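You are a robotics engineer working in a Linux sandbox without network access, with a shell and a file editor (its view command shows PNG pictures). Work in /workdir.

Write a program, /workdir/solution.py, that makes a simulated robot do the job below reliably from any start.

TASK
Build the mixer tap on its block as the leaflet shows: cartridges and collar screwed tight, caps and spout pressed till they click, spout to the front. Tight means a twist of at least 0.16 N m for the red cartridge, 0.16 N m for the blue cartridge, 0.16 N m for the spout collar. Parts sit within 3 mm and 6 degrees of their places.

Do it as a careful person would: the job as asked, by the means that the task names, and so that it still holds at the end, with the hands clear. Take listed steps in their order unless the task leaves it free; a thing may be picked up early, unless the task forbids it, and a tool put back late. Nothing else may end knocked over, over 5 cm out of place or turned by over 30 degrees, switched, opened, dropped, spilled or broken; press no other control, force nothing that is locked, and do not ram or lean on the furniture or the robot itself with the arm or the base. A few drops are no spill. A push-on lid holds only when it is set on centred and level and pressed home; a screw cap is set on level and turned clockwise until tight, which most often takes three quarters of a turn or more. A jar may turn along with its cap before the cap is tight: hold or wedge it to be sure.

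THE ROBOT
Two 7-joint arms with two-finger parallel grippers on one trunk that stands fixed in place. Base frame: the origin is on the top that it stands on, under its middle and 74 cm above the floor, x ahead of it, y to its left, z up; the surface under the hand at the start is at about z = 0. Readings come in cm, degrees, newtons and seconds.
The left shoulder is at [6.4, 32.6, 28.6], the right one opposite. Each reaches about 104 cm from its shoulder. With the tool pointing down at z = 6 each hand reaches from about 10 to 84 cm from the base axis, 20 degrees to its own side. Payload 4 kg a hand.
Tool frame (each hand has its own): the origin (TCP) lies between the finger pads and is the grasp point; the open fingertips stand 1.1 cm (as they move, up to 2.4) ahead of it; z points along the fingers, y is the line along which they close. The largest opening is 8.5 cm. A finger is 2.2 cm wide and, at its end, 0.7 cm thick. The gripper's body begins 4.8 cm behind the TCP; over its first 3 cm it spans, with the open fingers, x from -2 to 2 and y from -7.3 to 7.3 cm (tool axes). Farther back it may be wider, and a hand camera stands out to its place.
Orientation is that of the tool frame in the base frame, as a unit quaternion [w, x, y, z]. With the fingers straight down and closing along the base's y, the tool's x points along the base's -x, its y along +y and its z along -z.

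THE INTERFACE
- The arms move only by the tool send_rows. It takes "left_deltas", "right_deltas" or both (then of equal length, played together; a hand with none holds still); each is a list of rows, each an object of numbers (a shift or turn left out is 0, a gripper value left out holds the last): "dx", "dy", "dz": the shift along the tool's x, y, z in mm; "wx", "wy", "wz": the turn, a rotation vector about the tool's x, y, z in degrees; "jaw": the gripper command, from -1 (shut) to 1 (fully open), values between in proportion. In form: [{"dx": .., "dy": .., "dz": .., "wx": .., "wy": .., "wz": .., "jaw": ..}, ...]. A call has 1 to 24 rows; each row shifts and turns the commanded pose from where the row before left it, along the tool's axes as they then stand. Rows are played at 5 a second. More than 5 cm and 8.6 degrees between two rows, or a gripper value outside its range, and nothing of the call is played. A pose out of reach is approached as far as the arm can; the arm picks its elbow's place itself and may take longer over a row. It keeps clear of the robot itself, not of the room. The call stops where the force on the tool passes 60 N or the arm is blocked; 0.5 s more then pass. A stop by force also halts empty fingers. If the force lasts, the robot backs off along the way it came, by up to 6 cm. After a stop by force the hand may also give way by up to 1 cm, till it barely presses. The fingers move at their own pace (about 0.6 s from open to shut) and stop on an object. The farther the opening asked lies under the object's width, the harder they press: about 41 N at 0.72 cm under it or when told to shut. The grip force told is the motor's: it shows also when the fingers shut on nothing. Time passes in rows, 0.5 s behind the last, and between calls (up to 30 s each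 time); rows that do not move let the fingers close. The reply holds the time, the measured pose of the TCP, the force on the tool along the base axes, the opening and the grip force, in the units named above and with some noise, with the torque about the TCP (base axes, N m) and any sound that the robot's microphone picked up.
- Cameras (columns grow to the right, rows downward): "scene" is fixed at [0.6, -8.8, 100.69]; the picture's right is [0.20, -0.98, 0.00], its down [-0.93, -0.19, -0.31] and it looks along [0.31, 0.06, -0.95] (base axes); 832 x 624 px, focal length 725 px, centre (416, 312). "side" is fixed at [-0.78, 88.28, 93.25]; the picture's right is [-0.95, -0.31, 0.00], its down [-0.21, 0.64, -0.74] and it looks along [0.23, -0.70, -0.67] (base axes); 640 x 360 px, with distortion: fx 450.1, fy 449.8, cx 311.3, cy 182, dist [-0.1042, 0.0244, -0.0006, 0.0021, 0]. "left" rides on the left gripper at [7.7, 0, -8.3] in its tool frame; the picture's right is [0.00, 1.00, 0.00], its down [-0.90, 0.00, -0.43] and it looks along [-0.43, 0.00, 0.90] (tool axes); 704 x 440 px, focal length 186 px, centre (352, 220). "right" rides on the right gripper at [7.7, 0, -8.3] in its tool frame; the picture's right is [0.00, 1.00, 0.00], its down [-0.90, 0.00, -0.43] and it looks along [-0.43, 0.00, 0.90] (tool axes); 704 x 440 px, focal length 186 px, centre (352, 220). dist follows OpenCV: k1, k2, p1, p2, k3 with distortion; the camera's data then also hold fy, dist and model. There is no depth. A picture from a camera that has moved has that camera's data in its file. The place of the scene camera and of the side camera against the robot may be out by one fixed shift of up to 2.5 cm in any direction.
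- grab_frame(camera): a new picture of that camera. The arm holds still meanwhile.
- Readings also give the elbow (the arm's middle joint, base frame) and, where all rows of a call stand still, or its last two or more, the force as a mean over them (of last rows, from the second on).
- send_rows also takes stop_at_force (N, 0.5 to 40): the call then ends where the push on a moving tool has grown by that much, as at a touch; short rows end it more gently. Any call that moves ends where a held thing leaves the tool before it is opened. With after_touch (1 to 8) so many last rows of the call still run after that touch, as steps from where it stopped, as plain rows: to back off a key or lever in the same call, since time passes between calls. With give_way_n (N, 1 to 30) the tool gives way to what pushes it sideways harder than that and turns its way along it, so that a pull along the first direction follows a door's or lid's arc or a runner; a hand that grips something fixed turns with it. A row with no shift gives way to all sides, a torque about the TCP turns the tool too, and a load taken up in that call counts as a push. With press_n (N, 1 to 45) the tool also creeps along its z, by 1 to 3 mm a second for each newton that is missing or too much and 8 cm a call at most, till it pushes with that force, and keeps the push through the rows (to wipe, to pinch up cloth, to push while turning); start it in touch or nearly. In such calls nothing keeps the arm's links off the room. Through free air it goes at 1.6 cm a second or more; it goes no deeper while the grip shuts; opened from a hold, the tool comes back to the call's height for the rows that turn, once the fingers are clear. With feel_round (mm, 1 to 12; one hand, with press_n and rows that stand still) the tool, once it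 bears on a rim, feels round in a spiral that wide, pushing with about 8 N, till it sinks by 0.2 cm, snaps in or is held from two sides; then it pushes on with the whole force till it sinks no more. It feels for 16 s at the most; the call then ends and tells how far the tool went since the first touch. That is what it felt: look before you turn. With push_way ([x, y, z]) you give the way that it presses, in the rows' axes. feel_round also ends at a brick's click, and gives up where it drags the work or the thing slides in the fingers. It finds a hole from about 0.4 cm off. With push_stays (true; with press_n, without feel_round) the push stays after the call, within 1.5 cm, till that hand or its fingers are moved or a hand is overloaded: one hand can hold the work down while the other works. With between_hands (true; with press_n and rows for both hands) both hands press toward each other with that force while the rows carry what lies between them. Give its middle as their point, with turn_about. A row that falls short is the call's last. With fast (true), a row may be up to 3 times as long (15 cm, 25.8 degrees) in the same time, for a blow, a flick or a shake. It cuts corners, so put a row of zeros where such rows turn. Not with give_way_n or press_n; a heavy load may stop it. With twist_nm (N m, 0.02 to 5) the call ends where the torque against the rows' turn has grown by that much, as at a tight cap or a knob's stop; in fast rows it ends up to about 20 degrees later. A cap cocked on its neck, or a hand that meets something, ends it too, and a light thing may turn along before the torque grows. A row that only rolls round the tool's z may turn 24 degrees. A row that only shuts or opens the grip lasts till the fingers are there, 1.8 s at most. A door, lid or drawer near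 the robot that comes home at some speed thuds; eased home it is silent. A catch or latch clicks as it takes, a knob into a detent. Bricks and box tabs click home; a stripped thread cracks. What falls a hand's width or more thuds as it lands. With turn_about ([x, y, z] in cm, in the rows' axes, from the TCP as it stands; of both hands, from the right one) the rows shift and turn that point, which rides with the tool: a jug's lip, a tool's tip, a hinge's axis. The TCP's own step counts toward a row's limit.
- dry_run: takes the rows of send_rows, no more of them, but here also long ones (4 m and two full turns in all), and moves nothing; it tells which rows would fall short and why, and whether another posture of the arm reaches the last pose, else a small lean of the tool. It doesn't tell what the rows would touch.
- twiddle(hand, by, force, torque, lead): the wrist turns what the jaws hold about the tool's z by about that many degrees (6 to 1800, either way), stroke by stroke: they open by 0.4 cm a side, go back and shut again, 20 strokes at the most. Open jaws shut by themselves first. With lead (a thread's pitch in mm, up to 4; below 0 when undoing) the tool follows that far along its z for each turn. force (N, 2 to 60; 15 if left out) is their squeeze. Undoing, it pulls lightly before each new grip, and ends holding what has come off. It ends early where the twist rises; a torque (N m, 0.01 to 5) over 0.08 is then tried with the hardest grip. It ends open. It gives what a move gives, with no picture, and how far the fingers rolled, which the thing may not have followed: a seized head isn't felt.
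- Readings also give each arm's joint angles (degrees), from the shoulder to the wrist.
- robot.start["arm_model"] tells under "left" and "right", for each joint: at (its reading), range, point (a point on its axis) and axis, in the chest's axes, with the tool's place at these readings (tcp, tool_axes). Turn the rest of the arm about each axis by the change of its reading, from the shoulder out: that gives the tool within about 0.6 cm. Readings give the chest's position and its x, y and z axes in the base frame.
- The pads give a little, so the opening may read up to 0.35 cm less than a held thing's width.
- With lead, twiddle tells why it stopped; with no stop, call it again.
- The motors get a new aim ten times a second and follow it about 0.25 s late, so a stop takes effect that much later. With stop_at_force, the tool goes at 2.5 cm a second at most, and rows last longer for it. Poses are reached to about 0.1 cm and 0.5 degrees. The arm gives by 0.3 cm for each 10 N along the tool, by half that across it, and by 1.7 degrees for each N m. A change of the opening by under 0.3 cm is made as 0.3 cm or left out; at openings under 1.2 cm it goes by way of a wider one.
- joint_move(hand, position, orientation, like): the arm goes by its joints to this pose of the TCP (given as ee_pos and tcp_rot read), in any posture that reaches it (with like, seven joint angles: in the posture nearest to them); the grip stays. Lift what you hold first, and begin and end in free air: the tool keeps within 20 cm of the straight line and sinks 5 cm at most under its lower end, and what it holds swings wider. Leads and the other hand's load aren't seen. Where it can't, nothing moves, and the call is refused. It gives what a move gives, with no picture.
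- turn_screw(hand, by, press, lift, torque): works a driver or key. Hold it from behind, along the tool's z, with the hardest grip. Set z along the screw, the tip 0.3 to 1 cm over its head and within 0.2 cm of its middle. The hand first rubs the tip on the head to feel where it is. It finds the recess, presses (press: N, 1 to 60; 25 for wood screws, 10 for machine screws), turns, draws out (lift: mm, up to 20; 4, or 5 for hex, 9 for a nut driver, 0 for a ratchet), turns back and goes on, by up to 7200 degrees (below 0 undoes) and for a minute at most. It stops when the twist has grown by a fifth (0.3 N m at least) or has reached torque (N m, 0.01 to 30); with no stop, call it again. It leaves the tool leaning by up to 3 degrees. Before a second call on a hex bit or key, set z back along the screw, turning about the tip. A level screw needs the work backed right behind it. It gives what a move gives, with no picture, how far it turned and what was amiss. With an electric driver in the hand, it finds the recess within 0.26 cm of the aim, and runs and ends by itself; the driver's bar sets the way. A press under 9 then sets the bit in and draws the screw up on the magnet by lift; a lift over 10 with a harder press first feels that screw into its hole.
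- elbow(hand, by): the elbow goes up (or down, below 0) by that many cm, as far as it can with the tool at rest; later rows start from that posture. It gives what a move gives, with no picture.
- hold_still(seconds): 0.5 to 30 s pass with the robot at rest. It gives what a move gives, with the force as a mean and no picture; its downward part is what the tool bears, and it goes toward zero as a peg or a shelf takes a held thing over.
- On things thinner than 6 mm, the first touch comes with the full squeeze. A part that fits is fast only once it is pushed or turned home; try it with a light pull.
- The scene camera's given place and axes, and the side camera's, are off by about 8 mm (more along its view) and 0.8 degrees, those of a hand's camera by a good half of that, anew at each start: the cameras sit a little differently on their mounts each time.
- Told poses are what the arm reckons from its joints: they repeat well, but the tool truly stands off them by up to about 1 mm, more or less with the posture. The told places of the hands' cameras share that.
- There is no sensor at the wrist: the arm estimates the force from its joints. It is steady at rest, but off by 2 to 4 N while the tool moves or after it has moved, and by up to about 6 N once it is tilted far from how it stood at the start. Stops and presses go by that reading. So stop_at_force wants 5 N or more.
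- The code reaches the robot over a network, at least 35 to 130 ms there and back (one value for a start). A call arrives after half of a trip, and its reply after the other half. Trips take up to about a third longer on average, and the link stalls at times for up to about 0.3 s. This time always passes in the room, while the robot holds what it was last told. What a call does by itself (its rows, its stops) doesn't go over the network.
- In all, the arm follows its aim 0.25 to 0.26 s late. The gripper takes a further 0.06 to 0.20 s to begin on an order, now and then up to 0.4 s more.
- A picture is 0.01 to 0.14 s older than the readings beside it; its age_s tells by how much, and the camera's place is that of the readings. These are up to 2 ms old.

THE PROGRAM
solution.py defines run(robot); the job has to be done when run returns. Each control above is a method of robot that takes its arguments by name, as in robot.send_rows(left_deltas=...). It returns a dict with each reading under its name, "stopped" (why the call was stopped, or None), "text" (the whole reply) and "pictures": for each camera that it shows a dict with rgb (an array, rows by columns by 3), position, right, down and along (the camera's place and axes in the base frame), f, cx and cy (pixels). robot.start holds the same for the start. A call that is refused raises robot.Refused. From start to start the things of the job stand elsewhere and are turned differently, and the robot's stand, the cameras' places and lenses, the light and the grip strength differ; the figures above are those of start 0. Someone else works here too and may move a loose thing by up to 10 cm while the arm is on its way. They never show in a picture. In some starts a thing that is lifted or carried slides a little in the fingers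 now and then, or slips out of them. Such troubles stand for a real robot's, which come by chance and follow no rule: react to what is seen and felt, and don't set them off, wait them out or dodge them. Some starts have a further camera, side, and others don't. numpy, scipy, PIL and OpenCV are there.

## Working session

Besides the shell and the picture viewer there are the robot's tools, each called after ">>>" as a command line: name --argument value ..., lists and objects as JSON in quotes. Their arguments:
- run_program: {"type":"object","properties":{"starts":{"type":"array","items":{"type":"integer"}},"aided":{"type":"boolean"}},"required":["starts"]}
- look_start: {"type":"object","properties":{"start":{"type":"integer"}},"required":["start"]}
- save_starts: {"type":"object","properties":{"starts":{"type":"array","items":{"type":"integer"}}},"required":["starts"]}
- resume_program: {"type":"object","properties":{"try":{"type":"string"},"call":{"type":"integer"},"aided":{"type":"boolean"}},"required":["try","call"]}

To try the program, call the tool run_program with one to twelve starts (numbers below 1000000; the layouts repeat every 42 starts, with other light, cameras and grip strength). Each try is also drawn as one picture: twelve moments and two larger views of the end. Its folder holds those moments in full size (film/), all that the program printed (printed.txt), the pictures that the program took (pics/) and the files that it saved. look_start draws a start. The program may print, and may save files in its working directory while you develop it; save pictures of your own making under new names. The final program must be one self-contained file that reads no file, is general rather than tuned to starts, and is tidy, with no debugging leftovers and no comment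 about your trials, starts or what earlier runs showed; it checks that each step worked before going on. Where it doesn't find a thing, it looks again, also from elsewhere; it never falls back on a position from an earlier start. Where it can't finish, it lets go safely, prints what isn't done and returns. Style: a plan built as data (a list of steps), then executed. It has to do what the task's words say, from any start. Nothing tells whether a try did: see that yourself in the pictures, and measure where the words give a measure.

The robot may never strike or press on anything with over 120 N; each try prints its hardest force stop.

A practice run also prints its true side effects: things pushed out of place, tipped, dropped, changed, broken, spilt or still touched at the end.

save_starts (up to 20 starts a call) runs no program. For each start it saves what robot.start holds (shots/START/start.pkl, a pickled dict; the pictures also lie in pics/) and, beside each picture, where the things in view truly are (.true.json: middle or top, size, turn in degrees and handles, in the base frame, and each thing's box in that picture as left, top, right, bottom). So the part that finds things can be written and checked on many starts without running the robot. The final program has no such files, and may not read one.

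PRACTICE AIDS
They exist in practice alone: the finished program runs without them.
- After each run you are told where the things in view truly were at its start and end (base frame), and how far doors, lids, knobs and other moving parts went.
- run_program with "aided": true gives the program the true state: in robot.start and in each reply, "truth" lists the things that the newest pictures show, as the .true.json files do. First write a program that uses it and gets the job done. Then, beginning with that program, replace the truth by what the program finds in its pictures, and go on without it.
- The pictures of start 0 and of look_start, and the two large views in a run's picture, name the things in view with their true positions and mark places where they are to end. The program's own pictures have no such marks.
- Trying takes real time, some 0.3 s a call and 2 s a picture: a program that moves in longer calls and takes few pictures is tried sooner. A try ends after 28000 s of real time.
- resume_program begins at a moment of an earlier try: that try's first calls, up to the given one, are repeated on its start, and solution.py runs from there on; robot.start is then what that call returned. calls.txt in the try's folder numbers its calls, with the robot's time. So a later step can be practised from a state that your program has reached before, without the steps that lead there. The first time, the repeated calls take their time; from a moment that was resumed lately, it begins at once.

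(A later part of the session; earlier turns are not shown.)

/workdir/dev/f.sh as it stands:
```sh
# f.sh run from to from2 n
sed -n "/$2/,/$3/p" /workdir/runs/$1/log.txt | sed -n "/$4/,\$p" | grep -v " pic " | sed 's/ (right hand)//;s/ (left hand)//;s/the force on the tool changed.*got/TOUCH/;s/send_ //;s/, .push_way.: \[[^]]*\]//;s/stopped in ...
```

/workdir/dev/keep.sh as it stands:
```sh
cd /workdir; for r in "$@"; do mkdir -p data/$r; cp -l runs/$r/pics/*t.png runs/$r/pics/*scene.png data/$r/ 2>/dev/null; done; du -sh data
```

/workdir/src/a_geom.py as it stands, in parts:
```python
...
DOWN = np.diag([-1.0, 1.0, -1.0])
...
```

```bash
cd /workdir; R=$(ls runs | grep ^034); sh dev/keep.sh $R; cat > dev/n.sh <<'E'
# only the steps with something notable
cd /workdir; W=${W:-600} sh dev/d.sh "$@" | grep -v "^[a-z]* [a-z]* [0-9]*:; take [lr] \(p[0-9]* \)\?c[0-9.]*; \(bore 0.[3-9][0-9]*; \|low [0-9.]*; \)OK z[0-9.]*; $" | sed 's/SET DOWN [a-z]* [a-z]*/SD/g;s/REARRANGE [a-z]* [a-z]*/RE/g;s/socket True/sock/g;s/FITTED spout None socket \[[^]]*\]//' | grep -v "^[a-z]* [a-z]* [0-9]*:; \(RE; take [lr] [tp0-9 ]*c[0-9.]*; SD; \)*take [lr] \(p[0-9]* \)\?c[0-9.]*; \(sock [^;]*; \)\?\(bore 0.[3-9][0-9]*; \|low [0-9.]*; \)OK z[0-9.]*; $"
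E
sh dev/n.sh $R
```

```text
2.0G	data
== 034_start1
stock 67 bus*1.3 OFF(e0.27 tilt 81/90); SURVEYED spout [ 48.22 -45.06 1. ] 1.78 -179 25s; 
handle blue 918:; RE; take r t13 p13 c1.5; SD; take l c0.2; in hand agree 0.2; low 9.61; OK z10.5; 
bush spout 1248:; RE; take l t89 p41 c2.0; SD; 672 REFUSED joint_move was refused: it found no way there; nothing moved {'position': [42.15, 6.94, 12.57], 'like': [3.84, 39.78, 0.0, 114.91, -65.38, 56.91, 149.52], 'orientation': [-0.32, -0.58, 0.69, -0.27]} [-32.9, 33.9, 1.2, 117.3, -42.5, 59.8, -28.9]; take l c0.3; low 6.37; OK z5.8; 
spout spout 1521:; spout [ 48.11 -45.19 1. ] 0.0 -179.9 1.39; take r c0.2; low 5.13; ; END t 1587.5 cpu 97; 
== 034_start15
stock 71 MISS(chrome shroud t90) cap1.8 OFF(e0.27 tilt 0/0) EXTRA(chrome shroud 1.5 [ 17. -48. 2.]); SURVEYED spout [ 44.55 -39.59 1. ] 2.17 179 38s; 
shroud blue 855:; RE; take r t90 p40 c2.0; SD; 431 r joint t 917.2 [42.89, 2.06, 27.33] F [-3.2, -0.6, 0.0] Tz 0.33 o 3.28 0 q [ 65 49 2 56 35 106 -124] stopped (right hand): the held thing left the tool heard: thud, thud; !! the chrome shroud has slipped; 
shroud blue 917:; LOOK AROUND [42.89 2.06 27.33]; RE; take l t90 p31 c4.5; SD; take l c0.0; low 4.04; OK z6.8; 
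cap blue 1312:; RE cap; take r p20 c1.5; SD cap; take l c0.2; low 11.55; OK z12.1; 
spout spout 1748:; spout [ 44.48 -39.47 1. ] 0.0 180.0 1.42; take r c0.1; low 5.16; ; END t 1816.8 cpu 142; 
== 034_start45
stock 63 MISS(cross handle) EXTRA(cross handle 1.0 [ 32. -20. 3.]); SURVEYED spout [ 73.24 -50.51 1. ] 1.74 -179 32s; 
seal blue 334:; take r c0.2; in hand agree 0.24; bore 0.43; OK z5.7; 
shroud red 802:; LOOK AROUND [ 50.06 -57.22 3.8 ]; take r c0.1; low 4.05; OK z6.8; 
handle blue 968:; take r c0.1; HAND [-0.08, -0.02, -0.08, 5.0]; in hand agree 0.22; low 9.56; OK z10.5; 
seal spout 1129:; stock 604 sea*1.2 OFF(e0.50 tilt 0/29); RE; take r t30 p20 c0.7; SD; take r c0.2; in hand agree 0.19; bore 0.92; OK z4.5; 
spout spout 1460:; spout [ 73.12 -50.49 1. ] 0.0 -179.6 1.29; take r p8 c0.7; low 5.12; ; END t 1516.7 cpu 134; 
== 034_start6
stock 71 sea0.8 OFF(e0.13 tilt 35/0) sea*0.8 OFF(e0.48 tilt 89/90) han0.8 OFF(e0.44 tilt 9/0) cap1.2 OFF(e0.23 tilt 34/0); SURVEYED spout [ 40.23 -34.52 1. ] 1.61 180 34s; 
cartridge blue 683:; RE; take l t90 p10 c3.7; SD; RE; take l t90 p40 c1.9; SD; take l c0.3; HAND [0.17, 0.03, 0.06, 0.0]; low 6.82; OK z9.3; 
handle blue 1234:; RE; take l p20 c1.7; SD cap; RE; take l p20 c1.4; SD; 641 REFUSED joint_move was refused: it found no way there; nothing moved {'position': [32.61, 10.1, 15.98], 'like': [55.03, 11.69, 0.0, 130.17, 33.32, 30.67, 97.17], 'orientation': [0.17, 0.0, 0.98, 0.0]} [70.6, 43.2, 0.4, 73.4, -22.7, 62.3, -87.8]; take l c0.3; HAND [-0.15, -0.03, -0.03, 1.0]; low 9.6; OK z10.5; 
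cap red 1420:; RE cap; take l p10 c0.5; SD cap; take l c0.2; low 11.59; OK z12.1; 
spout spout 1825:; spout [ 40.35 -34.47 1. ] 0.0 179.5 1.26; take r c0.2; low 5.18; ; END t 1906.0 cpu 154; 
== 034_start7
stock 73 shr*1.2 OFF(e0.30 tilt 90/90) han1.0 OFF(e0.20 tilt 10/0); SURVEYED spout [ 41.19 -43.2 1. ] 1.57 180 43s; 
cap blue 1335:; RE cap; take r p20 c1.5; SD cap; take l c0.4; low 11.56; OK z12.1; 
seal spout 1440:; stock 697 sea*1.3 OFF(e0.51 tilt 0/31); RE; take l t31 p31 c0.3; SD; take l c0.3; bore 0.76; OK z4.5; 
bush spout 1542:; RE; take l t90 p40 c1.9; SD; 779 REFUSED joint_move was refused: it found no way there; nothing moved {'position': [28.74, 6.41, 12.57], 'like': [29.8, 50.02, 0.0, 87.37, -22.38, 88.69, 160.33], 'orientation': [-0.42, 0.0, 0.91, 0.0]} [-40.7, 29.7, 1.9, 126.7, -37.2, 57.9, -21.0]; take l c0.5; HAND [0.13, -0.02, 0.03, 0.0]; low 6.34; OK z5.8; 
spout spout 1818:; spout [ 41.31 -43.19 1. ] 0.0 179.8 1.35; take r c0.1; low 5.2; ; END t 1893.2 cpu 167; 
== 034_start9
stock 72 fil1.6 OFF(e0.33 tilt 10/0); SURVEYED spout [ 45.07 -32.92 1. ] 2.04 180 35s; 
filter blue 216:; take l c0.1; HAND [0.01, 0.02, -0.13, 1.0]; bore 0.37; OK z4.6; 
seal blue 320:; take l c0.0; HAND [0.15, 0.07, 0.01, 0.0]; touch -0.15; !! the valve seal does not go into the bore; 
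seal blue 360:; SD; take l c0.2; bore 0.44; OK z5.7; 
shroud red 765:; RE; take l t90 p30 c4.3; SD; RE; take l t90 p30 c3.5; SD; 447 REFUSED joint_move was refused: it found no way there; nothing moved {'position': [34.47, 37.77, 15.76], 'like': [-61.72, 37.31, 0.0, 131.17, -53.46, 66.48, -10.68], 'orientation': [0.43, 0.43, 0.75, -0.25]} [15.2, 45.2, -7.6, 75.2, -5.3, 87.7, 159.9]; take l c0.0; low 4.01; OK z6.8; 
cap red 1213:; RE cap; take l p10 c0.5; SD cap; take r c0.1; low 11.56; OK z12.1; 
bush spout 1415:; take l c0.1; HAND [0.13, 0.03, 0.0, 0.0]; sock [0.04 0.03] 0.57; low 6.38; OK z5.8; 
spout spout 1618:; spout [ 45.14 -32.91 1. ] 0.0 180.1 1.47; take r c0.1; low 5.15; ; END t 1689.7 cpu 148; 
```

View /workdir/runs/034_start9/film.png

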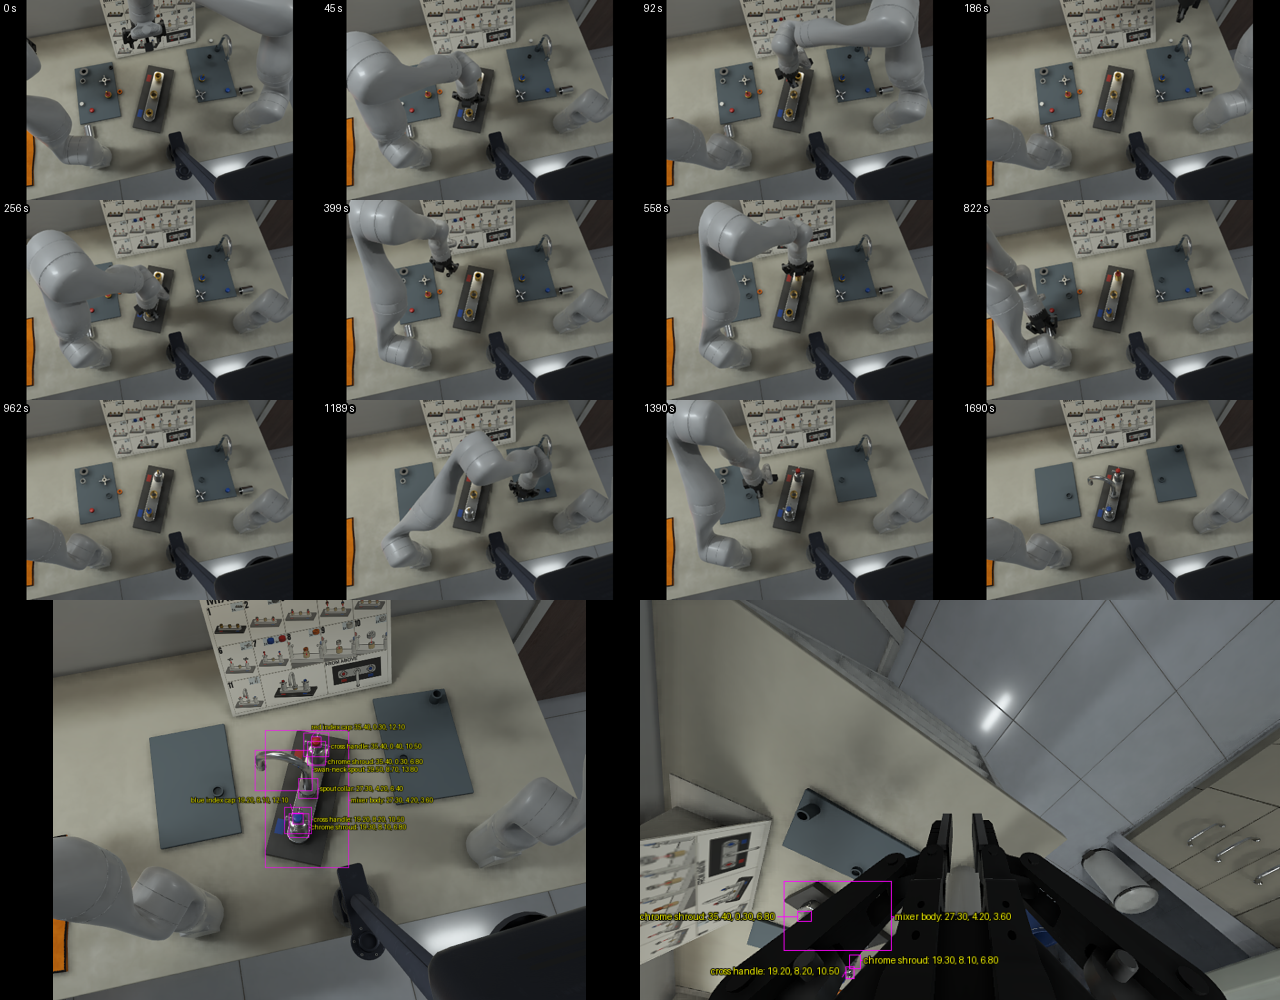

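>>> run_program --starts '[16,70,47,56,22,23,37,41]' --aided true

```text
start 16: the program ran to its end; ended at 1895 s after 947 calls; force stops 0; side effects: none; picture: runs/035_start16/film.png
truly, at the start (base frame, cm): mixer body middle [27.2, -13.7, 3.6], turned -139.0 degrees; inlet filter middle [24.3, 6.3, 1.6], turned -12.0 degrees; valve seal middle [24.4, 26.2, 0.5], turned -117.0 degrees; chrome shroud middle [33.5, 14.8, 3.8], turned 91.0 degrees; cross handle middle [40.6, 13.6, 1.9], turned -104.0 degrees; inlet filter middle [47.2, -40.1, 1.0], turned -18.0 degrees; valve seal middle [41.9, -42.8, 1.5], turned -60.0 degrees; chrome shroud middle [28.7, -45.0, 3.8], turned -131.0 degrees; cross handle middle [17.7, -36.6, 1.9], turned -125.0 degrees; spout seal middle [38.0, 24.5, 1.1], turned 110.0 degrees; spout bush middle [46.5, 9.9, 1.8], turned -80.0 degrees; red cartridge middle [32.5, 9.3, 4.0], turned 85.0 degrees; red index cap middle [26.4, 20.1, 1.7], turned -141.0 degrees; blue cartridge middle [28.5, -39.0, 4.0], turned 86.0 degrees; blue index cap middle [20.3, -49.5, 1.7], turned 86.0 degrees; spout collar middle [48.9, 17.7, 2.0], turned 17.0 degrees
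truly, at the end (base frame, cm): mixer body middle [27.2, -13.6, 3.6], turned -139.0 degrees; inlet filter middle [34.0, -7.7, 4.6], turned -19.0 degrees; valve seal middle [20.4, -19.5, 5.7], turned -45.0 degrees; chrome shroud middle [20.4, -19.6, 6.8], turned 52.0 degrees; cross handle middle [33.9, -7.7, 10.5], turned -139.0 degrees; inlet filter middle [20.4, -19.5, 4.6], turned -155.0 degrees; valve seal middle [33.9, -7.8, 5.7], turned 163.0 degrees; chrome shroud middle [34.0, -7.7, 6.8], turned -60.0 degrees; cross handle middle [20.3, -19.5, 10.5], turned -139.0 degrees; spout seal middle [27.2, -13.6, 4.5], turned -175.0 degrees; spout bush middle [27.2, -13.6, 5.8], turned -139.0 degrees; red cartridge middle [34.0, -7.8, 9.3], turned -179.0 degrees; red index cap middle [34.0, -7.8, 12.1], turned -160.0 degrees; blue cartridge middle [20.3, -19.5, 9.3], turned -60.0 degrees; blue index cap middle [20.3, -19.5, 12.1], turned -84.0 degrees; spout collar middle [27.2, -13.6, 6.4], turned -32.0 degrees
inlet filter (blue socket): the fingers did not shut on the inlet filter; trying again
valve seal (red socket): the valve seal does not go into the bore; trying again
cross handle (blue socket): the fingers did not shut on the cross handle; trying again
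cross handle (blue socket): the fingers did not shut on the cross handle; trying again
The tap is built.

start 70: the program ran to its end; ended at 1050 s after 510 calls; force stops 0; side effects: none; picture: runs/035_start70/film.png
truly, at the start (base frame, cm): mixer body middle [28.4, -9.4, 3.6], turned -97.0 degrees; inlet filter middle [44.6, 29.2, 0.6], turned -13.0 degrees; valve seal middle [38.9, 8.8, 1.0], turned 147.0 degrees; chrome shroud middle [28.8, 25.4, 3.8], turned -8.0 degrees; cross handle middle [43.4, 15.1, 1.9], turned -19.0 degrees; inlet filter middle [21.6, -48.8, 1.0], turned 81.0 degrees; valve seal middle [23.0, -28.0, 1.0], turned 24.0 degrees; chrome shroud middle [8.6, -51.3, 2.0], turned -44.0 degrees; cross handle middle [36.1, -39.0, 1.9], turned 71.0 degrees; spout seal middle [33.7, 30.0, 1.1], turned 103.0 degrees; spout bush middle [39.4, 24.7, 1.8], turned -111.0 degrees; red cartridge middle [30.6, 14.5, 4.0], turned 83.0 degrees; red index cap middle [24.5, 26.3, 1.7], turned 83.0 degrees; blue cartridge middle [25.1, -33.2, 4.0], turned 83.0 degrees; blue index cap middle [18.1, -44.0, 1.7], turned -45.0 degrees; spout collar middle [46.2, 22.8, 2.0], turned 83.0 degrees
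truly, at the end (base frame, cm): mixer body middle [28.4, -9.4, 3.6], turned -97.0 degrees; inlet filter middle [29.3, -0.4, 4.6], turned 84.0 degrees; valve seal middle [38.9, 8.8, 1.0], turned 147.0 degrees; chrome shroud middle [28.8, 25.4, 3.8], turned -8.0 degrees; cross handle middle [43.4, 15.1, 1.9], turned -19.0 degrees; inlet filter middle [9.7, -47.3, 1.0], turned 137.0 degrees; valve seal middle [23.0, -28.0, 1.0], turned 24.0 degrees; chrome shroud middle [8.6, -51.3, 2.0], turned -44.0 degrees; cross handle middle [36.1, -39.0, 1.9], turned 71.0 degrees; spout seal middle [33.7, 30.0, 1.1], turned 103.0 degrees; spout bush middle [39.4, 24.7, 1.8], turned -111.0 degrees; red cartridge middle [30.6, 14.5, 4.0], turned 83.0 degrees; red index cap middle [24.5, 26.3, 1.7], turned 83.0 degrees; blue cartridge middle [25.1, -33.2, 4.0], turned 83.0 degrees; blue index cap middle [18.1, -44.0, 1.7], turned -45.0 degrees; spout collar middle [46.2, 22.8, 2.0], turned 83.0 degrees
inlet filter (red socket): the inlet filter has stayed on the rim; trying again
inlet filter (red socket): the inlet filter is not where it was seen; trying again
inlet filter (blue socket): the fingers did not shut on the inlet filter; trying again
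Stopped: no inlet filter is to be seen. Not done: inlet filter (blue socket); valve seal (red socket); valve seal (blue socket); red cartridge (red socket); blue cartridge (blue socket); chrome shroud (red socket); chrome shroud (blue socket); cross handle (red socket); cross handle (blue socket); red index cap (red socket); blue index cap (blue socket); spout seal (spout socket); spout bush (spout socket); spout collar (spout socket); spout (spout socket)

start 47: the program ran to its end; ended at 1799 s after 901 calls; force stops 0; side effects: none; picture: runs/035_start47/film.png
truly, at the start (base frame, cm): mixer body middle [23.6, -3.5, 3.6], turned 46.0 degrees; inlet filter middle [28.5, 28.1, 1.6], turned 67.0 degrees; valve seal middle [45.3, 35.8, 0.5], turned 7.0 degrees; chrome shroud middle [19.6, 22.2, 2.0], turned -94.0 degrees; cross handle middle [42.8, 22.7, 1.9], turned 101.0 degrees; inlet filter middle [48.3, -30.8, 1.6], turned 6.0 degrees; valve seal middle [31.9, -31.9, 1.5], turned -102.0 degrees; chrome shroud middle [26.2, -46.3, 2.1], turned 167.0 degrees; cross handle middle [39.7, -26.4, 1.9], turned 133.0 degrees; spout seal middle [35.3, 15.5, 1.0], turned -14.0 degrees; spout bush middle [52.2, 21.2, 1.8], turned -94.0 degrees; red cartridge middle [35.9, 22.3, 2.5], turned -98.0 degrees; red index cap middle [28.1, 32.0, 1.7], turned 86.0 degrees; blue cartridge middle [31.1, -27.4, 4.0], turned 86.0 degrees; blue index cap middle [22.8, -37.8, 1.7], turned 86.0 degrees; spout collar middle [50.1, 30.9, 2.0], turned 82.0 degrees
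truly, at the end (base frame, cm): mixer body middle [23.6, -3.5, 3.6], turned 46.0 degrees; inlet filter middle [17.3, -10.0, 4.6], turned -29.0 degrees; chrome shroud middle [17.3, -10.0, 6.8], turned -180.0 degrees; cross handle middle [17.3, -9.9, 10.5], turned 46.0 degrees; valve seal middle [17.4, -9.8, 5.7], turned -40.0 degrees; chrome shroud middle [29.9, 2.9, 6.8], turned -95.0 degrees; cross handle middle [29.9, 3.0, 10.5], turned -135.0 degrees; spout seal middle [23.6, -3.4, 4.5], turned 129.0 degrees; spout bush middle [23.6, -3.5, 5.8], turned -168.0 degrees; red cartridge middle [17.3, -9.9, 9.3], turned -27.0 degrees; red index cap middle [17.3, -9.9, 12.1], turned 77.0 degrees; blue cartridge middle [29.8, 3.0, 9.3], turned -154.0 degrees; blue index cap middle [29.8, 3.0, 12.1], turned 31.0 degrees; spout collar middle [23.6, -3.5, 6.4], turned 18.0 degrees; swan-neck spout middle [27.1, -7.0, 13.8], turned 44.0 degrees; dishcloth middle [21.2, 73.0, 0.3], its own corners [[6.9, 90.0, 0.3], [4.4, 59.9, 0.5], [34.6, 56.7, 0.3], [37.2, 86.9, 0.3]], 100% lying open
The tap is built.

start 56: the program ran to its end; ended at 1722 s after 905 calls; force stops 0; side effects: none; picture: runs/035_start56/film.png
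truly, at the start (base frame, cm): mixer body middle [28.6, -20.6, 3.6], turned -70.0 degrees; inlet filter middle [42.8, 19.6, 0.9], turned 173.0 degrees; valve seal middle [30.8, 15.5, 1.5], turned -11.0 degrees; chrome shroud middle [34.1, 9.9, 3.8], turned 81.0 degrees; cross handle middle [40.0, 3.9, 1.9], turned -95.0 degrees; inlet filter middle [15.0, -54.5, 0.6], turned -8.0 degrees; valve seal middle [24.2, -60.0, 0.9], turned -3.0 degrees; chrome shroud middle [22.2, -45.2, 3.8], turned -8.0 degrees; cross handle middle [42.3, -48.2, 1.9], turned -114.0 degrees; spout seal middle [25.2, 2.7, 1.5], turned -99.0 degrees; spout bush middle [23.3, 21.7, 1.2], turned 180.0 degrees; red cartridge middle [31.9, 3.8, 4.0], turned 85.0 degrees; red index cap middle [25.4, 15.4, 1.7], turned 85.0 degrees; blue cartridge middle [31.2, -42.6, 2.5], turned 149.0 degrees; blue index cap middle [21.3, -54.7, 1.7], turned 86.0 degrees; spout collar middle [49.1, 13.4, 2.0], turned 142.0 degrees
truly, at the end (base frame, cm): mixer body middle [28.6, -20.6, 3.6], turned -70.0 degrees; valve seal middle [25.4, -12.2, 5.7], turned -51.0 degrees; chrome shroud middle [31.7, -29.1, 6.8], turned -97.0 degrees; cross handle middle [31.7, -29.0, 10.5], turned -70.0 degrees; inlet filter middle [25.5, -12.2, 4.6], turned 114.0 degrees; chrome shroud middle [25.4, -12.1, 6.8], turned 171.0 degrees; cross handle middle [25.4, -12.1, 10.5], turned -70.0 degrees; spout seal middle [28.6, -20.6, 4.5], turned -113.0 degrees; spout bush middle [28.6, -20.6, 5.8], turned 35.0 degrees; red cartridge middle [25.5, -12.1, 9.3], turned 171.0 degrees; red index cap middle [25.5, -12.1, 12.1], turned 55.0 degrees; blue cartridge middle [31.7, -29.0, 9.3], turned 52.0 degrees; blue index cap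 middle [31.7, -29.0, 12.1], turned 147.0 degrees; spout collar middle [28.6, -20.6, 6.4], turned 163.0 degrees; swan-neck spout middle [23.9, -22.3, 13.8], turned -69.0 degrees; dishcloth middle [18.8, 56.4, 0.3], its own corners [[4.6, 73.5, 0.3], [1.9, 43.4, 0.5], [32.1, 40.1, 0.3], [34.8, 70.2, 0.3]], 100% lying open
chrome shroud (blue socket): the chrome shroud has slid in the fingers; trying again
chrome shroud (blue socket): the chrome shroud has slipped; trying again
The tap is built.

start 22: the program ran to its end; ended at 1851 s after 929 calls; force stops 0; side effects: none; picture: runs/035_start22/film.png
truly, at the start (base frame, cm): mixer body middle [23.7, -7.0, 3.6], turned 169.0 degrees; inlet filter middle [34.1, 25.6, 1.6], turned -98.0 degrees; valve seal middle [36.4, 22.1, 1.5], turned -90.0 degrees; chrome shroud middle [15.2, 5.7, 2.0], turned 164.0 degrees; cross handle middle [35.8, 16.7, 1.9], turned -90.0 degrees; inlet filter middle [36.3, -38.7, 1.6], turned -43.0 degrees; valve seal middle [22.2, -33.2, 1.5], turned -109.0 degrees; chrome shroud middle [31.9, -42.4, 3.8], turned -85.0 degrees; cross handle middle [44.3, -25.9, 1.6], turned 94.0 degrees; spout seal middle [46.1, 14.2, 0.5], turned -69.0 degrees; spout bush middle [29.9, 20.5, 1.8], turned -84.0 degrees; red cartridge middle [26.6, 15.8, 4.0], turned 95.0 degrees; red index cap middle [16.8, 23.7, 1.7], turned -36.0 degrees; blue cartridge middle [31.0, -32.0, 4.0], turned 95.0 degrees; blue index cap middle [25.5, -42.1, 1.7], turned 47.0 degrees; spout collar middle [40.2, 27.1, 2.0], turned 95.0 degrees
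truly, at the end (base frame, cm): mixer body middle [23.7, -7.0, 3.6], turned 169.0 degrees; inlet filter middle [14.9, -5.3, 4.6], turned -146.0 degrees; valve seal middle [14.8, -5.2, 5.7], turned -75.0 degrees; chrome shroud middle [14.9, -5.2, 6.8], turned 103.0 degrees; cross handle middle [32.6, -8.8, 10.5], turned -102.0 degrees; inlet filter middle [32.5, -8.7, 4.6], turned -5.0 degrees; valve seal middle [32.5, -8.8, 5.7], turned 144.0 degrees; chrome shroud middle [32.6, -8.8, 6.8], turned -16.0 degrees; cross handle middle [14.9, -5.2, 10.5], turned 167.0 degrees; spout seal middle [23.7, -7.1, 4.5], turned -103.0 degrees; spout bush middle [23.8, -7.1, 5.8], turned -116.0 degrees; red cartridge middle [32.5, -8.8, 9.3], turned 159.0 degrees; red index cap middle [32.5, -8.8, 12.1], turned -69.0 degrees; blue cartridge middle [14.9, -5.2, 9.3], turned -42.0 degrees; blue index cap middle [14.9, -5.2, 12.1], turned -136.0 degrees; spout collar middle [23.7, -7.0, 6.4], turned 163.0 degrees
valve seal (red socket): the valve seal does not go into the bore; trying again
chrome shroud (blue socket): the chrome shroud has slipped; trying again
The tap is built.

start 23: the program ran to its end; ended at 1708 s after 844 calls; force stops 0; side effects: none; picture: runs/035_start23/film.png
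truly, at the start (base frame, cm): mixer body middle [28.2, -5.2, 3.6], turned -20.0 degrees; inlet filter middle [31.2, 27.2, 1.6], turned 113.0 degrees; valve seal middle [38.6, 21.5, 1.5], turned 6.0 degrees; chrome shroud middle [40.8, 36.1, 2.0], turned -171.0 degrees; cross handle middle [48.9, 19.1, 1.5], turned 162.0 degrees; inlet filter middle [17.3, -30.9, 1.6], turned 7.0 degrees; valve seal middle [15.4, -34.8, 0.5], turned -146.0 degrees; chrome shroud middle [27.3, -41.4, 3.8], turned -92.0 degrees; cross handle middle [39.1, -36.3, 1.9], turned 131.0 degrees; spout seal middle [49.1, 32.7, 0.5], turned -16.0 degrees; spout bush middle [24.1, 17.3, 1.8], turned -128.0 degrees; red cartridge middle [29.8, 17.0, 4.0], turned 88.0 degrees; red index cap middle [22.7, 28.3, 1.7], turned 88.0 degrees; blue cartridge middle [27.8, -30.9, 4.0], turned 88.0 degrees; blue index cap middle [19.8, -41.6, 1.7], turned 88.0 degrees; spout collar middle [44.7, 26.4, 2.0], turned 88.0 degrees
truly, at the end (base frame, cm): mixer body middle [28.2, -5.2, 3.6], turned -20.0 degrees; inlet filter middle [19.7, -2.1, 4.6], turned 54.0 degrees; valve seal middle [19.7, -2.1, 5.7], turned -46.0 degrees; chrome shroud middle [36.7, -8.3, 6.8], turned -135.0 degrees; cross handle middle [36.7, -8.3, 10.5], turned -20.0 degrees; inlet filter middle [36.7, -8.2, 4.6], turned 40.0 degrees; valve seal middle [36.6, -8.3, 5.7], turned 28.0 degrees; chrome shroud middle [19.8, -2.0, 6.8], turned -4.0 degrees; cross handle middle [19.8, -2.1, 10.5], turned 160.0 degrees; spout seal middle [28.2, -5.2, 4.5], turned -76.0 degrees; spout bush middle [28.3, -5.2, 5.8], turned -148.0 degrees; red cartridge middle [19.8, -2.1, 9.3], turned 73.0 degrees; red index cap middle [19.8, -2.1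, 12.1], turned 77.0 degrees; blue cartridge middle [36.7, -8.3, 9.3], turned -168.0 degrees; blue index cap middle [36.7, -8.3, 12.1], turned -72.0 degrees; spout collar middle [28.2, -5.2, 6.4], turned 148.0 degrees
The tap is built.

start 37: the program ran to its end; ended at 2196 s after 1083 calls; force stops 0; side effects: none; picture: runs/035_start37/film.png
truly, at the start (base frame, cm): mixer body middle [23.0, -9.3, 3.6], turned -171.0 degrees; inlet filter middle [34.2, 31.1, 0.9], turned -4.0 degrees; valve seal middle [21.8, 9.1, 0.5], turned 130.0 degrees; chrome shroud middle [39.8, 33.9, 2.0], turned 179.0 degrees; cross handle middle [46.2, 16.6, 1.9], turned 114.0 degrees; inlet filter middle [24.5, -38.3, 1.6], turned -72.0 degrees; valve seal middle [34.8, -30.2, 1.0], turned -107.0 degrees; chrome shroud middle [39.6, -37.5, 3.8], turned -153.0 degrees; cross handle middle [49.6, -40.6, 1.7], turned -85.0 degrees; spout seal middle [32.2, 23.3, 1.5], turned -103.0 degrees; spout bush middle [48.4, 9.1, 1.3], turned -24.0 degrees; red cartridge middle [33.1, 14.4, 4.0], turned 89.0 degrees; red index cap middle [27.1, 27.5, 1.7], turned 124.0 degrees; blue cartridge middle [31.9, -34.5, 4.0], turned 79.0 degrees; blue index cap middle [22.2, -45.7, 1.7], turned 20.0 degrees; spout collar middle [47.7, 24.2, 2.0], turned 89.0 degrees
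truly, at the end (base frame, cm): mixer body middle [23.1, -9.4, 3.6], turned -171.0 degrees; inlet filter middle [14.2, -10.7, 4.6], turned -15.0 degrees; valve seal middle [14.2, -10.7, 5.7], turned 115.0 degrees; chrome shroud middle [14.2, -10.7, 6.8], turned -36.0 degrees; cross handle middle [32.0, -8.0, 10.5], turned 98.0 degrees; inlet filter middle [32.0, -8.0, 4.6], turned 3.0 degrees; valve seal middle [31.9, -8.0, 5.7], turned 125.0 degrees; chrome shroud middle [32.0, -7.9, 6.8], turned -104.0 degrees; cross handle middle [14.2, -10.8, 10.5], turned -171.0 degrees; spout seal middle [23.1, -9.4, 4.5], turned -120.0 degrees; spout bush middle [23.1, -9.4, 5.8], turned -76.0 degrees; red cartridge middle [32.0, -8.0, 9.3], turned 147.0 degrees; red index cap middle [32.0, -8.0, 12.1], turned 93.0 degrees; blue cartridge middle [14.2, -10.7, 9.3], turned -130.0 degrees; blue index cap middle [14.2, -10.7, 12.1], turned -71.0 degrees; spout collar middle [23.1, -9.4, 6.4], turned 178.0 degrees
valve seal (red socket): the valve seal does not go into the bore; trying again
spout (spout socket): the spout does not go into its place; trying again
spout (spout socket): the spout does not go into its place; trying again
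spout (spout socket): the spout does not go into its place; trying again
spout (spout socket): the spout does not go into its place; trying again
spout (spout socket): the spout does not go into its place; trying again
spout (spout socket): the spout is not where it was seen; trying again
spout (spout socket): the spout is not where it was seen; trying again
spout (spout socket): the spout is not where it was seen; trying again
spout (spout socket): the spout is not where it was seen; trying again
Stopped: the spout is not where it was seen. Not done: spout (spout socket)

start 41: the program ran to its end; ended at 2101 s after 1034 calls; force stops 0; side effects: none; picture: runs/035_start41/film.png
truly, at the start (base frame, cm): mixer body middle [24.2, -9.8, 3.6], turned -166.0 degrees; inlet filter middle [27.9, 20.2, 1.6], turned 22.0 degrees; valve seal middle [18.0, 26.5, 1.0], turned -90.0 degrees; chrome shroud middle [24.3, 34.2, 2.0], turned -168.0 degrees; cross handle middle [18.2, 14.5, 1.5], turned -4.0 degrees; inlet filter middle [28.7, -45.4, 0.9], turned -179.0 degrees; valve seal middle [29.8, -38.2, 1.5], turned -83.0 degrees; chrome shroud middle [24.7, -48.3, 2.0], turned 1.0 degrees; cross handle middle [49.2, -33.1, 1.9], turned -125.0 degrees; spout seal middle [41.6, 10.3, 0.5], turned -73.0 degrees; spout bush middle [50.5, 21.3, 1.2], turned -91.0 degrees; red cartridge middle [30.5, 15.0, 4.0], turned 94.0 degrees; red index cap middle [22.6, 24.7, 1.7], turned -45.0 degrees; blue cartridge middle [32.0, -28.7, 4.0], turned 92.0 degrees; blue index cap middle [25.9, -38.2, 1.7], turned -121.0 degrees; spout collar middle [44.3, 26.0, 2.0], turned 94.0 degrees
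truly, at the end (base frame, cm): mixer body middle [24.2, -9.9, 3.6], turned -166.0 degrees; inlet filter middle [33.0, -7.6, 4.6], turned 1.0 degrees; valve seal middle [15.6, -12.1, 5.7], turned -144.0 degrees; chrome shroud middle [33.0, -7.5, 6.8], turned 160.0 degrees; cross handle middle [15.5, -12.1, 10.5], turned 104.0 degrees; inlet filter middle [15.5, -12.0, 4.6], turned -107.0 degrees; valve seal middle [32.9, -7.6, 5.7], turned -26.0 degrees; chrome shroud middle [15.6, -12.2, 6.8], turned -77.0 degrees; cross handle middle [33.0, -7.6, 10.5], turned -76.0 degrees; spout seal middle [24.2, -9.9, 4.5], turned -104.0 degrees; spout bush middle [24.3, -9.9, 5.8], turned -121.0 degrees; red cartridge middle [33.0, -7.6, 9.3], turned 132.0 degrees; red index cap middle [33.0, -7.6, 12.1], turned -69.0 degrees; blue cartridge middle [15.5, -12.1, 9.3], turned -135.0 degrees; blue index cap middle [15.5, -12.1, 12.1], turned 14.0 degrees; spout collar middle [24.2, -9.9, 6.4], turned -172.0 degrees
inlet filter (blue socket): the chrome shroud has slipped; trying again
chrome shroud (red socket): the chrome shroud is not where it was seen; trying again
chrome shroud (red socket): the chrome shroud has slid in the fingers; trying again
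The tap is built.
```

```bash
cd /workdir; R=$(ls runs | grep ^035); sh dev/keep.sh $R; W=900 sh dev/n.sh $R | grep -v "SURVEYED spout [^;]*; $" | sed "s/REFUSED joint_move[^}]*} \[[^]]*\]/REFUSED/g; s/the inlet filter//g; s/the valve seal//g; s/ F \[[^]]*\] Tz [-0-9.]*//g; s/ q \[[^]]*\]//g"
```

```text
2.5G	data
== 035_start16
filter blue 214:; LOOK AROUND [24.33 26.18 0.83]; stock 131 fil*0.9 OFF(e0.81 tilt 0/50); take r p10 c0.8; !! the fingers did not shut on ; 
filter blue 278:; stock 147 fil*0.7 OFF(e0.71 tilt 89/90); RE; take r t90 p10 c3.9; SD; take l c0.1; bore 0.43; OK z4.6; 
seal red 393:; take r c0.1; sock [ 0.04 -0.01] 0.58; touch -0.2; !!  does not go into the bore; 
seal red 440:; SD; take r c0.1; bore 0.46; OK z5.7; 
handle blue 1165:; RE; take r p30 c2.4; !! the fingers did not shut on the cross handle; 
handle blue 1211:; RE; take r p30 c2.4; !! the fingers did not shut on the cross handle; 
cap red 1373:; take l c0.1; HAND [0.04, -0.04, -0.13, 0.0]; low 11.47; OK z12.1; 
cap blue 1422:; RE cap; take r p10 c0.5; SD cap; take l c0.1; low 11.46; OK z12.1; 
seal spout 1525:; stock 770 sea*1.4 OFF(e0.23 tilt 9/39); RE; take l t40 p40 c0.3; SD; take l c0.2; HAND [0.0, -0.13, -0.04, 0.0]; bore 0.92; OK z4.5; 
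spout spout 1834:; spout [ 42.72 -51.49 1. ] 0.0 179.8 1.5; take r c0.2; low 5.18; ; END t 1894.9 cpu 129; 
== 035_start22
seal red 251:; take l c0.0; sock [0.01 0.05] 0.56; touch -0.15; !!  does not go into the bore; 
seal red 319:; SD; take l c0.2; sock [0. 0.04] 0.57; bore 0.48; OK z5.7; 
shroud blue 839:; RE; take r t90 p10 c3.7; SD; RE; take r t90 p40 c2.0; SD; take l c0.0; 507 l send_ t 1045.3 [37.29, 3.66, 21.65] o 3.2 0 stopped in row 3 (left hand): the held thing left the tool heard: thud; !! the chrome shroud has slipped; 
shroud blue 1045:; LOOK AROUND [37.29 3.66 21.65]; RE; take r t89 p39 c2.4; SD; take l c0.1; low 3.99; OK z6.8; 
handle red 1194:; take l c0.2; HAND [0.13, -0.03, -0.02, 0.0]; low 9.56; OK z10.5; 
handle blue 1239:; RE; take r t24 p17 c1.5; SD; take l c0.6; in hand agree 0.24; low 9.58; OK z10.5; 
cap blue 1421:; RE cap; take r p10 c0.5; SD cap; take l c0.3; low 11.56; OK z12.1; 
spout spout 1782:; spout [ 46.86 -42.29 1. ] 0.0 -180.5 1.58; take r c0.2; low 5.16; ; END t 1851.3 cpu 162; 
== 035_start23
cartridge blue 624:; take l c0.2; HAND [0.13, -0.02, 0.0, 0.0]; low 6.75; OK z9.3; 
shroud blue 883:; stock 427 MISS(spout seal); RE; take l t90 p40 c2.1; SD; 442 REFUSED; take l c0.2; low 4.03; OK z6.8; 
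handle red 1016:; RE; take r p10 c1.0; SD; take l c0.5; HAND [0.14, 0.08, -0.02, 0.0]; low 9.56; OK z10.5; 
cap blue 1293:; RE cap; take r p20 c1.5; SD cap; take l c0.2; low 11.55; OK z12.1; 
spout spout 1648:; spout [ 42.32 -43.1 1. ] 0.0 179.7 1.51; take r c0.1; low 5.19; ; END t 1708.4 cpu 113; 
== 035_start37
seal red 325:; RE; take r t39 p39 c0.3; SD; take r c0.2; touch -0.15; !!  does not go into the bore; 
seal red 413:; SD; stock 254 EXTRA(spout bush 0.9 [30. -2. 1.]); take l c0.0; bore 0.51; OK z5.7; 
handle blue 1113:; RE; take r t27 p19 c1.5; SD; take r c0.5; HAND [0.04, -0.02, -0.09, 5.0]; low 9.59; OK z10.5; 
cap blue 1295:; RE cap; take r p10 c0.5; SD cap; take r c0.4; low 11.56; OK z12.1; 
spout spout 1740:; spout [ 44.45 -48.66 1. ] 0.0 179.8 1.39; take r c0.1; !! the spout does not go into its place; 
spout spout 1826:; SET DOWN spout; !! the spout does not go into its place; 
spout spout 1882:; SET DOWN spout; !! the spout does not go into its place; 
spout spout 1931:; SET DOWN spout; !! the spout does not go into its place; 
spout spout 1979:; SET DOWN spout; !! the spout does not go into its place; 
spout spout 2028:; SET DOWN spout; low 1.07; spout [ 44.62 -48.68 1. ] 0.0 11.3 1.04; take r c0.7; !! the spout is not where it was seen; 
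spout spout 2066:; spout [ 44.6 -48.73 1. ] 0.0 -31.9 1.1; take r c0.7; !! the spout is not where it was seen; 
spout spout 2095:; spout [ 44.61 -48.64 1. ] 0.0 76.9 1.21; take r c0.5; !! the spout is not where it was seen; 
spout spout 2123:; spout [ 44.62 -48.72 1. ] 0.0 -92.2 1.09; take r c0.5; !! the spout is not where it was seen; 
spout spout 2155:; spout [ 44.55 -48.69 1. ] 0.0 73.1 1.19; take r c1.2; !! the spout is not where it was seen; END t 2196.4 cpu 162; 
== 035_start41
filter blue 205:; RE; take r t90 p40 c2.0; SD; !! the chrome shroud has slipped; 
filter blue 260:; LOOK AROUND [ 24.61 -50.33 21.73]; RE; take l t90 p30 c2.6; SD; take l c0.1; bore 0.56; OK z4.6; 
shroud red 925:; stock 455 MISS(chrome shroud t90) EXTRA(chrome shroud 1.3 [27. 33. 2.]); RE; take r t90 p10 c3.3; !! the chrome shroud is not where it was seen; 
shroud red 976:; RE; take l t89 p39 c1.9; SD; take l c0.2; HAND [-0.0, 0.03, 0.41, 0.0]; !! the chrome shroud has slid in the fingers; 
shroud red 1095:; SD; take r c0.2; low 4.04; OK z6.8; 
handle red 1330:; take r c0.5; in hand agree 0.24; low 9.6; OK z10.5; 
handle blue 1390:; stock 676 han*1.1 OFF(e0.23 tilt 17/22); RE; take r t22 p14 c1.2; SD; take l c0.6; low 9.59; OK z10.5; 
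cap blue 1594:; RE cap; take r p10 c0.5; SD cap; take l c0.4; HAND [-0.17, 0.01, 0.05, 0.0]; low 11.57; OK z12.1; 
bush spout 1744:; RE; take l t90 p30 c2.3; SD; 888 REFUSED; take l c0.4; low 6.41; OK z5.8; 
spout spout 2030:; spout [ 47.36 -39.86 1. ] 0.0 -180.0 1.48; take r c0.1; low 5.18; ; END t 2100.9 cpu 203; 
== 035_start47
filter blue 229:; take r c0.1; HAND [0.05, -0.0, -0.17, 1.0]; bore 0.48; OK z4.6; 
shroud blue 945:; stock 468 EXTRA(spout collar 0.8 [ 24. -43. 3.]); RE; take r t90 p40 c2.0; SD; take r c0.1; low 4.09; OK z6.8; 
handle red 1088:; take l c0.2; HAND [0.03, -0.02, -0.05, 6.0]; in hand agree 0.24; low 9.55; OK z10.5; 
cap blue 1269:; RE cap; take r p20 c1.5; SD cap; take r c0.4; low 11.56; OK z12.1; 
seal spout 1375:; stock 691 sea*1.5 OFF(e0.10 tilt 16/31) EXTRA(spout collar 0.8 [33. 10. 2.]); RE; take l t32 p22 c1.0; SD; take r c0.3; sock [-0.01 0.04] 0.64; bore 0.78; OK z4.5; 
collar spout 1555:; LOOK AROUND [33.38 10.3 2.17]; take l c0.1; low 5.87; OK z6.4; 
spout spout 1736:; spout [ 45.08 -39.99 1. ] 0.0 179.9 1.52; take r c0.1; low 5.41; ; END t 1798.9 cpu 156; 
== 035_start56
seal red 309:; take l c0.0; bore 0.49; OK z5.7 e0.18; 
cartridge blue 635:; RE; take l t90 p41 c4.1; SD; 376 REFUSED; take r c0.2; low 6.76; OK z9.3; 
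shroud blue 998:; stock 516 EXTRA(spout bush 0.9 [33. 7. 2.]); take l c0.0; HAND [-0.14, -0.03, 2.67, 0.0]; !! the chrome shroud has slid in the fingers; 
shroud blue 1034:; SD; !! the chrome shroud has slipped; 
shroud blue 1043:; LOOK AROUND [38.99 14.03 15.91]; take l c0.1; low 4.04; OK z6.8; 
handle red 1112:; take r c0.3; HAND [-0.08, -0.03, 0.02, 4.0]; low 9.61; OK z10.5; 
handle blue 1180:; take l c0.1; in hand agree 0.22; low 9.59; OK z10.5; 
cap red 1229:; stock 645 bus*1.1 OFF(e0.27 tilt 87/90); take l c0.1; low 11.55; OK z12.1; 
bush spout 1368:; RE; take r t90 p40 c1.9; SD; 767 REFUSED; 768 REFUSED; take l c0.1; low 6.38; OK z5.8; 
spout spout 1663:; spout [ 43.76 -56.69 1. ] 0.0 179.9 1.49; take r c0.2; low 5.14; ; END t 1721.5 cpu 107; 
== 035_start70
filter red 143:; take l c0.7; !!  has stayed on the rim; 
filter red 219:; SD; take r p10 c0.8; !!  is not where it was seen; 
filter red 268:; LOOK AROUND [ 12.6 -14.41 0.58]; stock 149 EXTRA(chrome shroud 0.8 [ 26. -19. 4.]); take r p20 c1.6; bore 0.5; OK z4.6; 
filter blue 359:; LOOK AROUND [28.35 2.18 3.9 ]; stock 212 sea*1.0 OFF(e0.18 tilt 37/43) car2.6 OFF(e0.24 tilt 0/0) EXTRA(chrome shroud 0.7 [41. 6. 3.]); stock 217 EXTRA(chrome shroud 0.8 [5. 3. 2.]); stock 226 fil*1.0 OFF(e0.32 tilt 21/53); RE; take r t17 p17 c1.0; !! the fingers did not shut on ; 
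filter blue 460:; LOOK AROUND [ 21.67 -49.12 1.03]; stock 264 fil*0.9 OFF(e0.88 tilt 0/90); stock 270 MISS(inlet filter t90) MISS(blue index cap) EXTRA(cross handle 0.8 [ 18. -44. 1.]); LOOK AROUND [ 10.23 -46.73 0.58]; stock 276 MISS(inlet filter t90); stock 302 EXTRA(chrome shroud 0.9 [30. -1. 3.]) EXTRA(inlet filter 0.7 [28. 2. 4.]); LOOK AROUND [28.15 1.96 3.56]; stock 316 MISS(red cartridge) EXTRA(chrome shroud 1.0 [29. 1. 4.]) EXTRA(chrome shroud 0.8 [30. 13. 2.]); stock 322 EXTRA(chrome shroud 0.9 [30. 1. 4.]); stock 328 EXTRA(valve seal 0.8 [29. 7. 2.]); RESURVEY 1; stock 353 sea*1.0 OFF(e0.22 tilt 44/43) shr1.2 OFF(e0.29 tilt 0/0) MISS(inlet filter t90) sea*1.6 OFF(e0.27 tilt 37/37) col1.4 OFF(e0.24 tilt 0/0); stock 369 MISS(inlet filter t90); RESURVEY 2; stock 443 sea*0.8 OFF(e0.24 tilt 43/43) MISS(chrome shroud) MISS(cross handle) MISS(inlet filter t90) MISS(chrome shroud t90)
```

```bash
cd /workdir && W=260 sh dev/f.sh 035_start37 "STEP spout spout" "END" "take spout" 36; W=200 sh dev/f.sh 035_start47 "STEP spout spout" "END" "lined" 10
```

```text
take spout right [ 44.45 -48.66   9.55] tilt 0 tool 0 hold [ 0.    0.   13.14] cost 0.1 | true None
928 r  [38.74, -39.71, 20.76] F [0.4, -0.8, -0.3] o 1.15 0 
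929 r joint  [44.43, -48.75, 22.38] F [-0.6, -0.5, 1.2] o 1.15 0 
930 r  [44.47, -48.67, 22.36] F [-0.3, -0.4, 0.8] o 3.17 0 
  sighted [-0.09 -0.  ] 0.4
932 r {'saf': 7} [44.44, -48.66, 14.23] F [0.0, -0.2, 1.5] o 3.17 0 
933 r  [44.44, -48.66, 14.23] F [0.2, -0.3, 1.6] o 1.79 38 
934 r  [44.51, -48.65, 22.37] F [-0.7, 0.5, -0.8] o 1.79 39 
935 r  [44.43, -48.63, 25.41] F [-0.8, 0.1, -1.0] o 1.79 39 
936 r joint  [23.05, -9.31, 25.39] F [-1.0, 0.3, -0.9] o 1.79 39 
937 r  [23.01, -9.36, 23.46] F [-0.2, 0.2, -0.5] o 1.79 39 
939 r {'saf': 14} [23.03, -9.35, 21.02] F [-2.1, -0.6, -0.4] o 1.79 39 
  lined up; spins 1
940 r {'saf': 7} [23.02, -9.27, 20.43] F [-0.4, -0.1, 0.9] o 1.79 38  5: TOUCH
941 r {'saf': 7} [23.02, -9.24, 20.43] F [-0.4, -0.3, 0.7] o 1.79 39  3: TOUCH
942 r {'press_n': 8, 'feel_round': 3} [22.93, -9.39, 20.33] F [0.9, 1.0, 7.0] o 1.79 40  the right tool went since the first touch: [-0.1, -0.13, -0.07]
943 r {'saf': 7} [22.9, -9.22, 20.33] F [0.4, 0.0, 1.2] o 1.79 39  3: TOUCH
944 r {'saf': 7} [22.91, -9.22, 20.33] F [-0.3, 0.0, 1.3] o 1.79 39  4: TOUCH
945 r {'press_n': 8, 'feel_round': 6} [23.45, -9.21, 20.21] F [-5.3, 1.5, 9.3] o 1.79 39  the right tool went since the first touch: [0.53, -0.04, -0.13]
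946 r {'saf': 7} [23.52, -9.29, 20.21] F [-1.9, 0.1, 2.4] o 1.79 39  4: TOUCH
947 r {'saf': 7} [23.57, -9.36, 20.24] F [-1.2, -0.2, 2.5] o 1.79 38  3: TOUCH
TROUBLE in lower_to : the spout does not go into its place
STEP spout spout cpu 150
948 r  [23.63, -9.42, 22.26] F [-0.5, -0.7, 0.1] o 1.79 39 
SET DOWN spout
949 r  [23.6, -9.44, 25.74] F [-0.3, -0.4, -1.5] o 1.79 39 
950 r joint  [44.48, -48.61, 25.77] F [-0.2, -0.4, 0.1] o 1.79 38 
951 r  [44.46, -48.61, 19.68] F [-0.7, -0.2, -0.4] o 1.79 39 
952 r {'saf': 7} [44.5, -48.63, 16.93] F [-0.8, -0.4, 1.0] o 1.79 39  15: TOUCH
953 r {'saf': 7} [44.49, -48.62, 16.93] F [-1.0, -0.1, 1.0] o 1.79 38  4: TOUCH
954 r {'press_n': 8, 'feel_round': 3} [44.25, -48.67, 16.79] F [0.1, -0.5, 7.2] o 1.79 38  the right tool went since the first touch: [-0.25, -0.04, -0.12]
955 r {'saf': 7} [44.2, -48.63, 16.78] F [0.8, -0.3, 0.7] o 1.79 38  3: TOUCH
956 r {'saf': 7} [44.25, -48.6, 16.78] F [-0.8, 0.7, 1.3] o 1.79 39  3: TOUCH
957 r {'press_n': 8, 'feel_round': 6} [44.77, -48.84, 16.72] F [-2.3, 3.5, 7.3] o 1.79 39  the right tool went since the first touch: [0.53, -0.27, -0.07]
958 r {'saf': 7} [44.77, -48.99, 16.73] F [-1.2, 0.1, 0.4] o 1.79 39  3: TOUCH
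959 r {'saf': 7} [44.77, -48.98, 16.73] F [-1.3, -0.4, 0.4] o 1.79 39  4: TOUCH

  lined up; spins 1
890 r {'saf': 7} [23.54, -3.47, 18.63] F [-1.3, 0.4, -5.0] o 1.8 27  12: TOUCH
891 r {'saf': 7} [23.54, -3.46, 18.58] F [-2.0, 0.1, -2.4] o 1.8 28  4: TOUCH
  lowered to 5.41 asked 4.0
892 r {'press_n': 8} [23.56, -3.42, 18.49] F [-2.9, -0.9, 7.2] o 1.8 28 
893 r {'press_n': 18} [23.56, -3.31, 18.23] F [0.5, -3.3, 16.9] o 1.8 28 
894 r {'press_n': 28} [23.33, -3.23, 17.13] F [-6.5, -0.2, 18.4] o 1.8 28  heard: snap
895 r  [23.33, -3.24, 17.11] F [-0.3, 1.1, -0.1] o 2.72 0 
896 r  [23.5, -3.45, 25.63] F [-0.4, 0.8, -0.9] o 2.72 0 
897 r  [23.5, -3.45, 25.61] F [-0.4, 0.6, -1.0] o 1.52 0 
```

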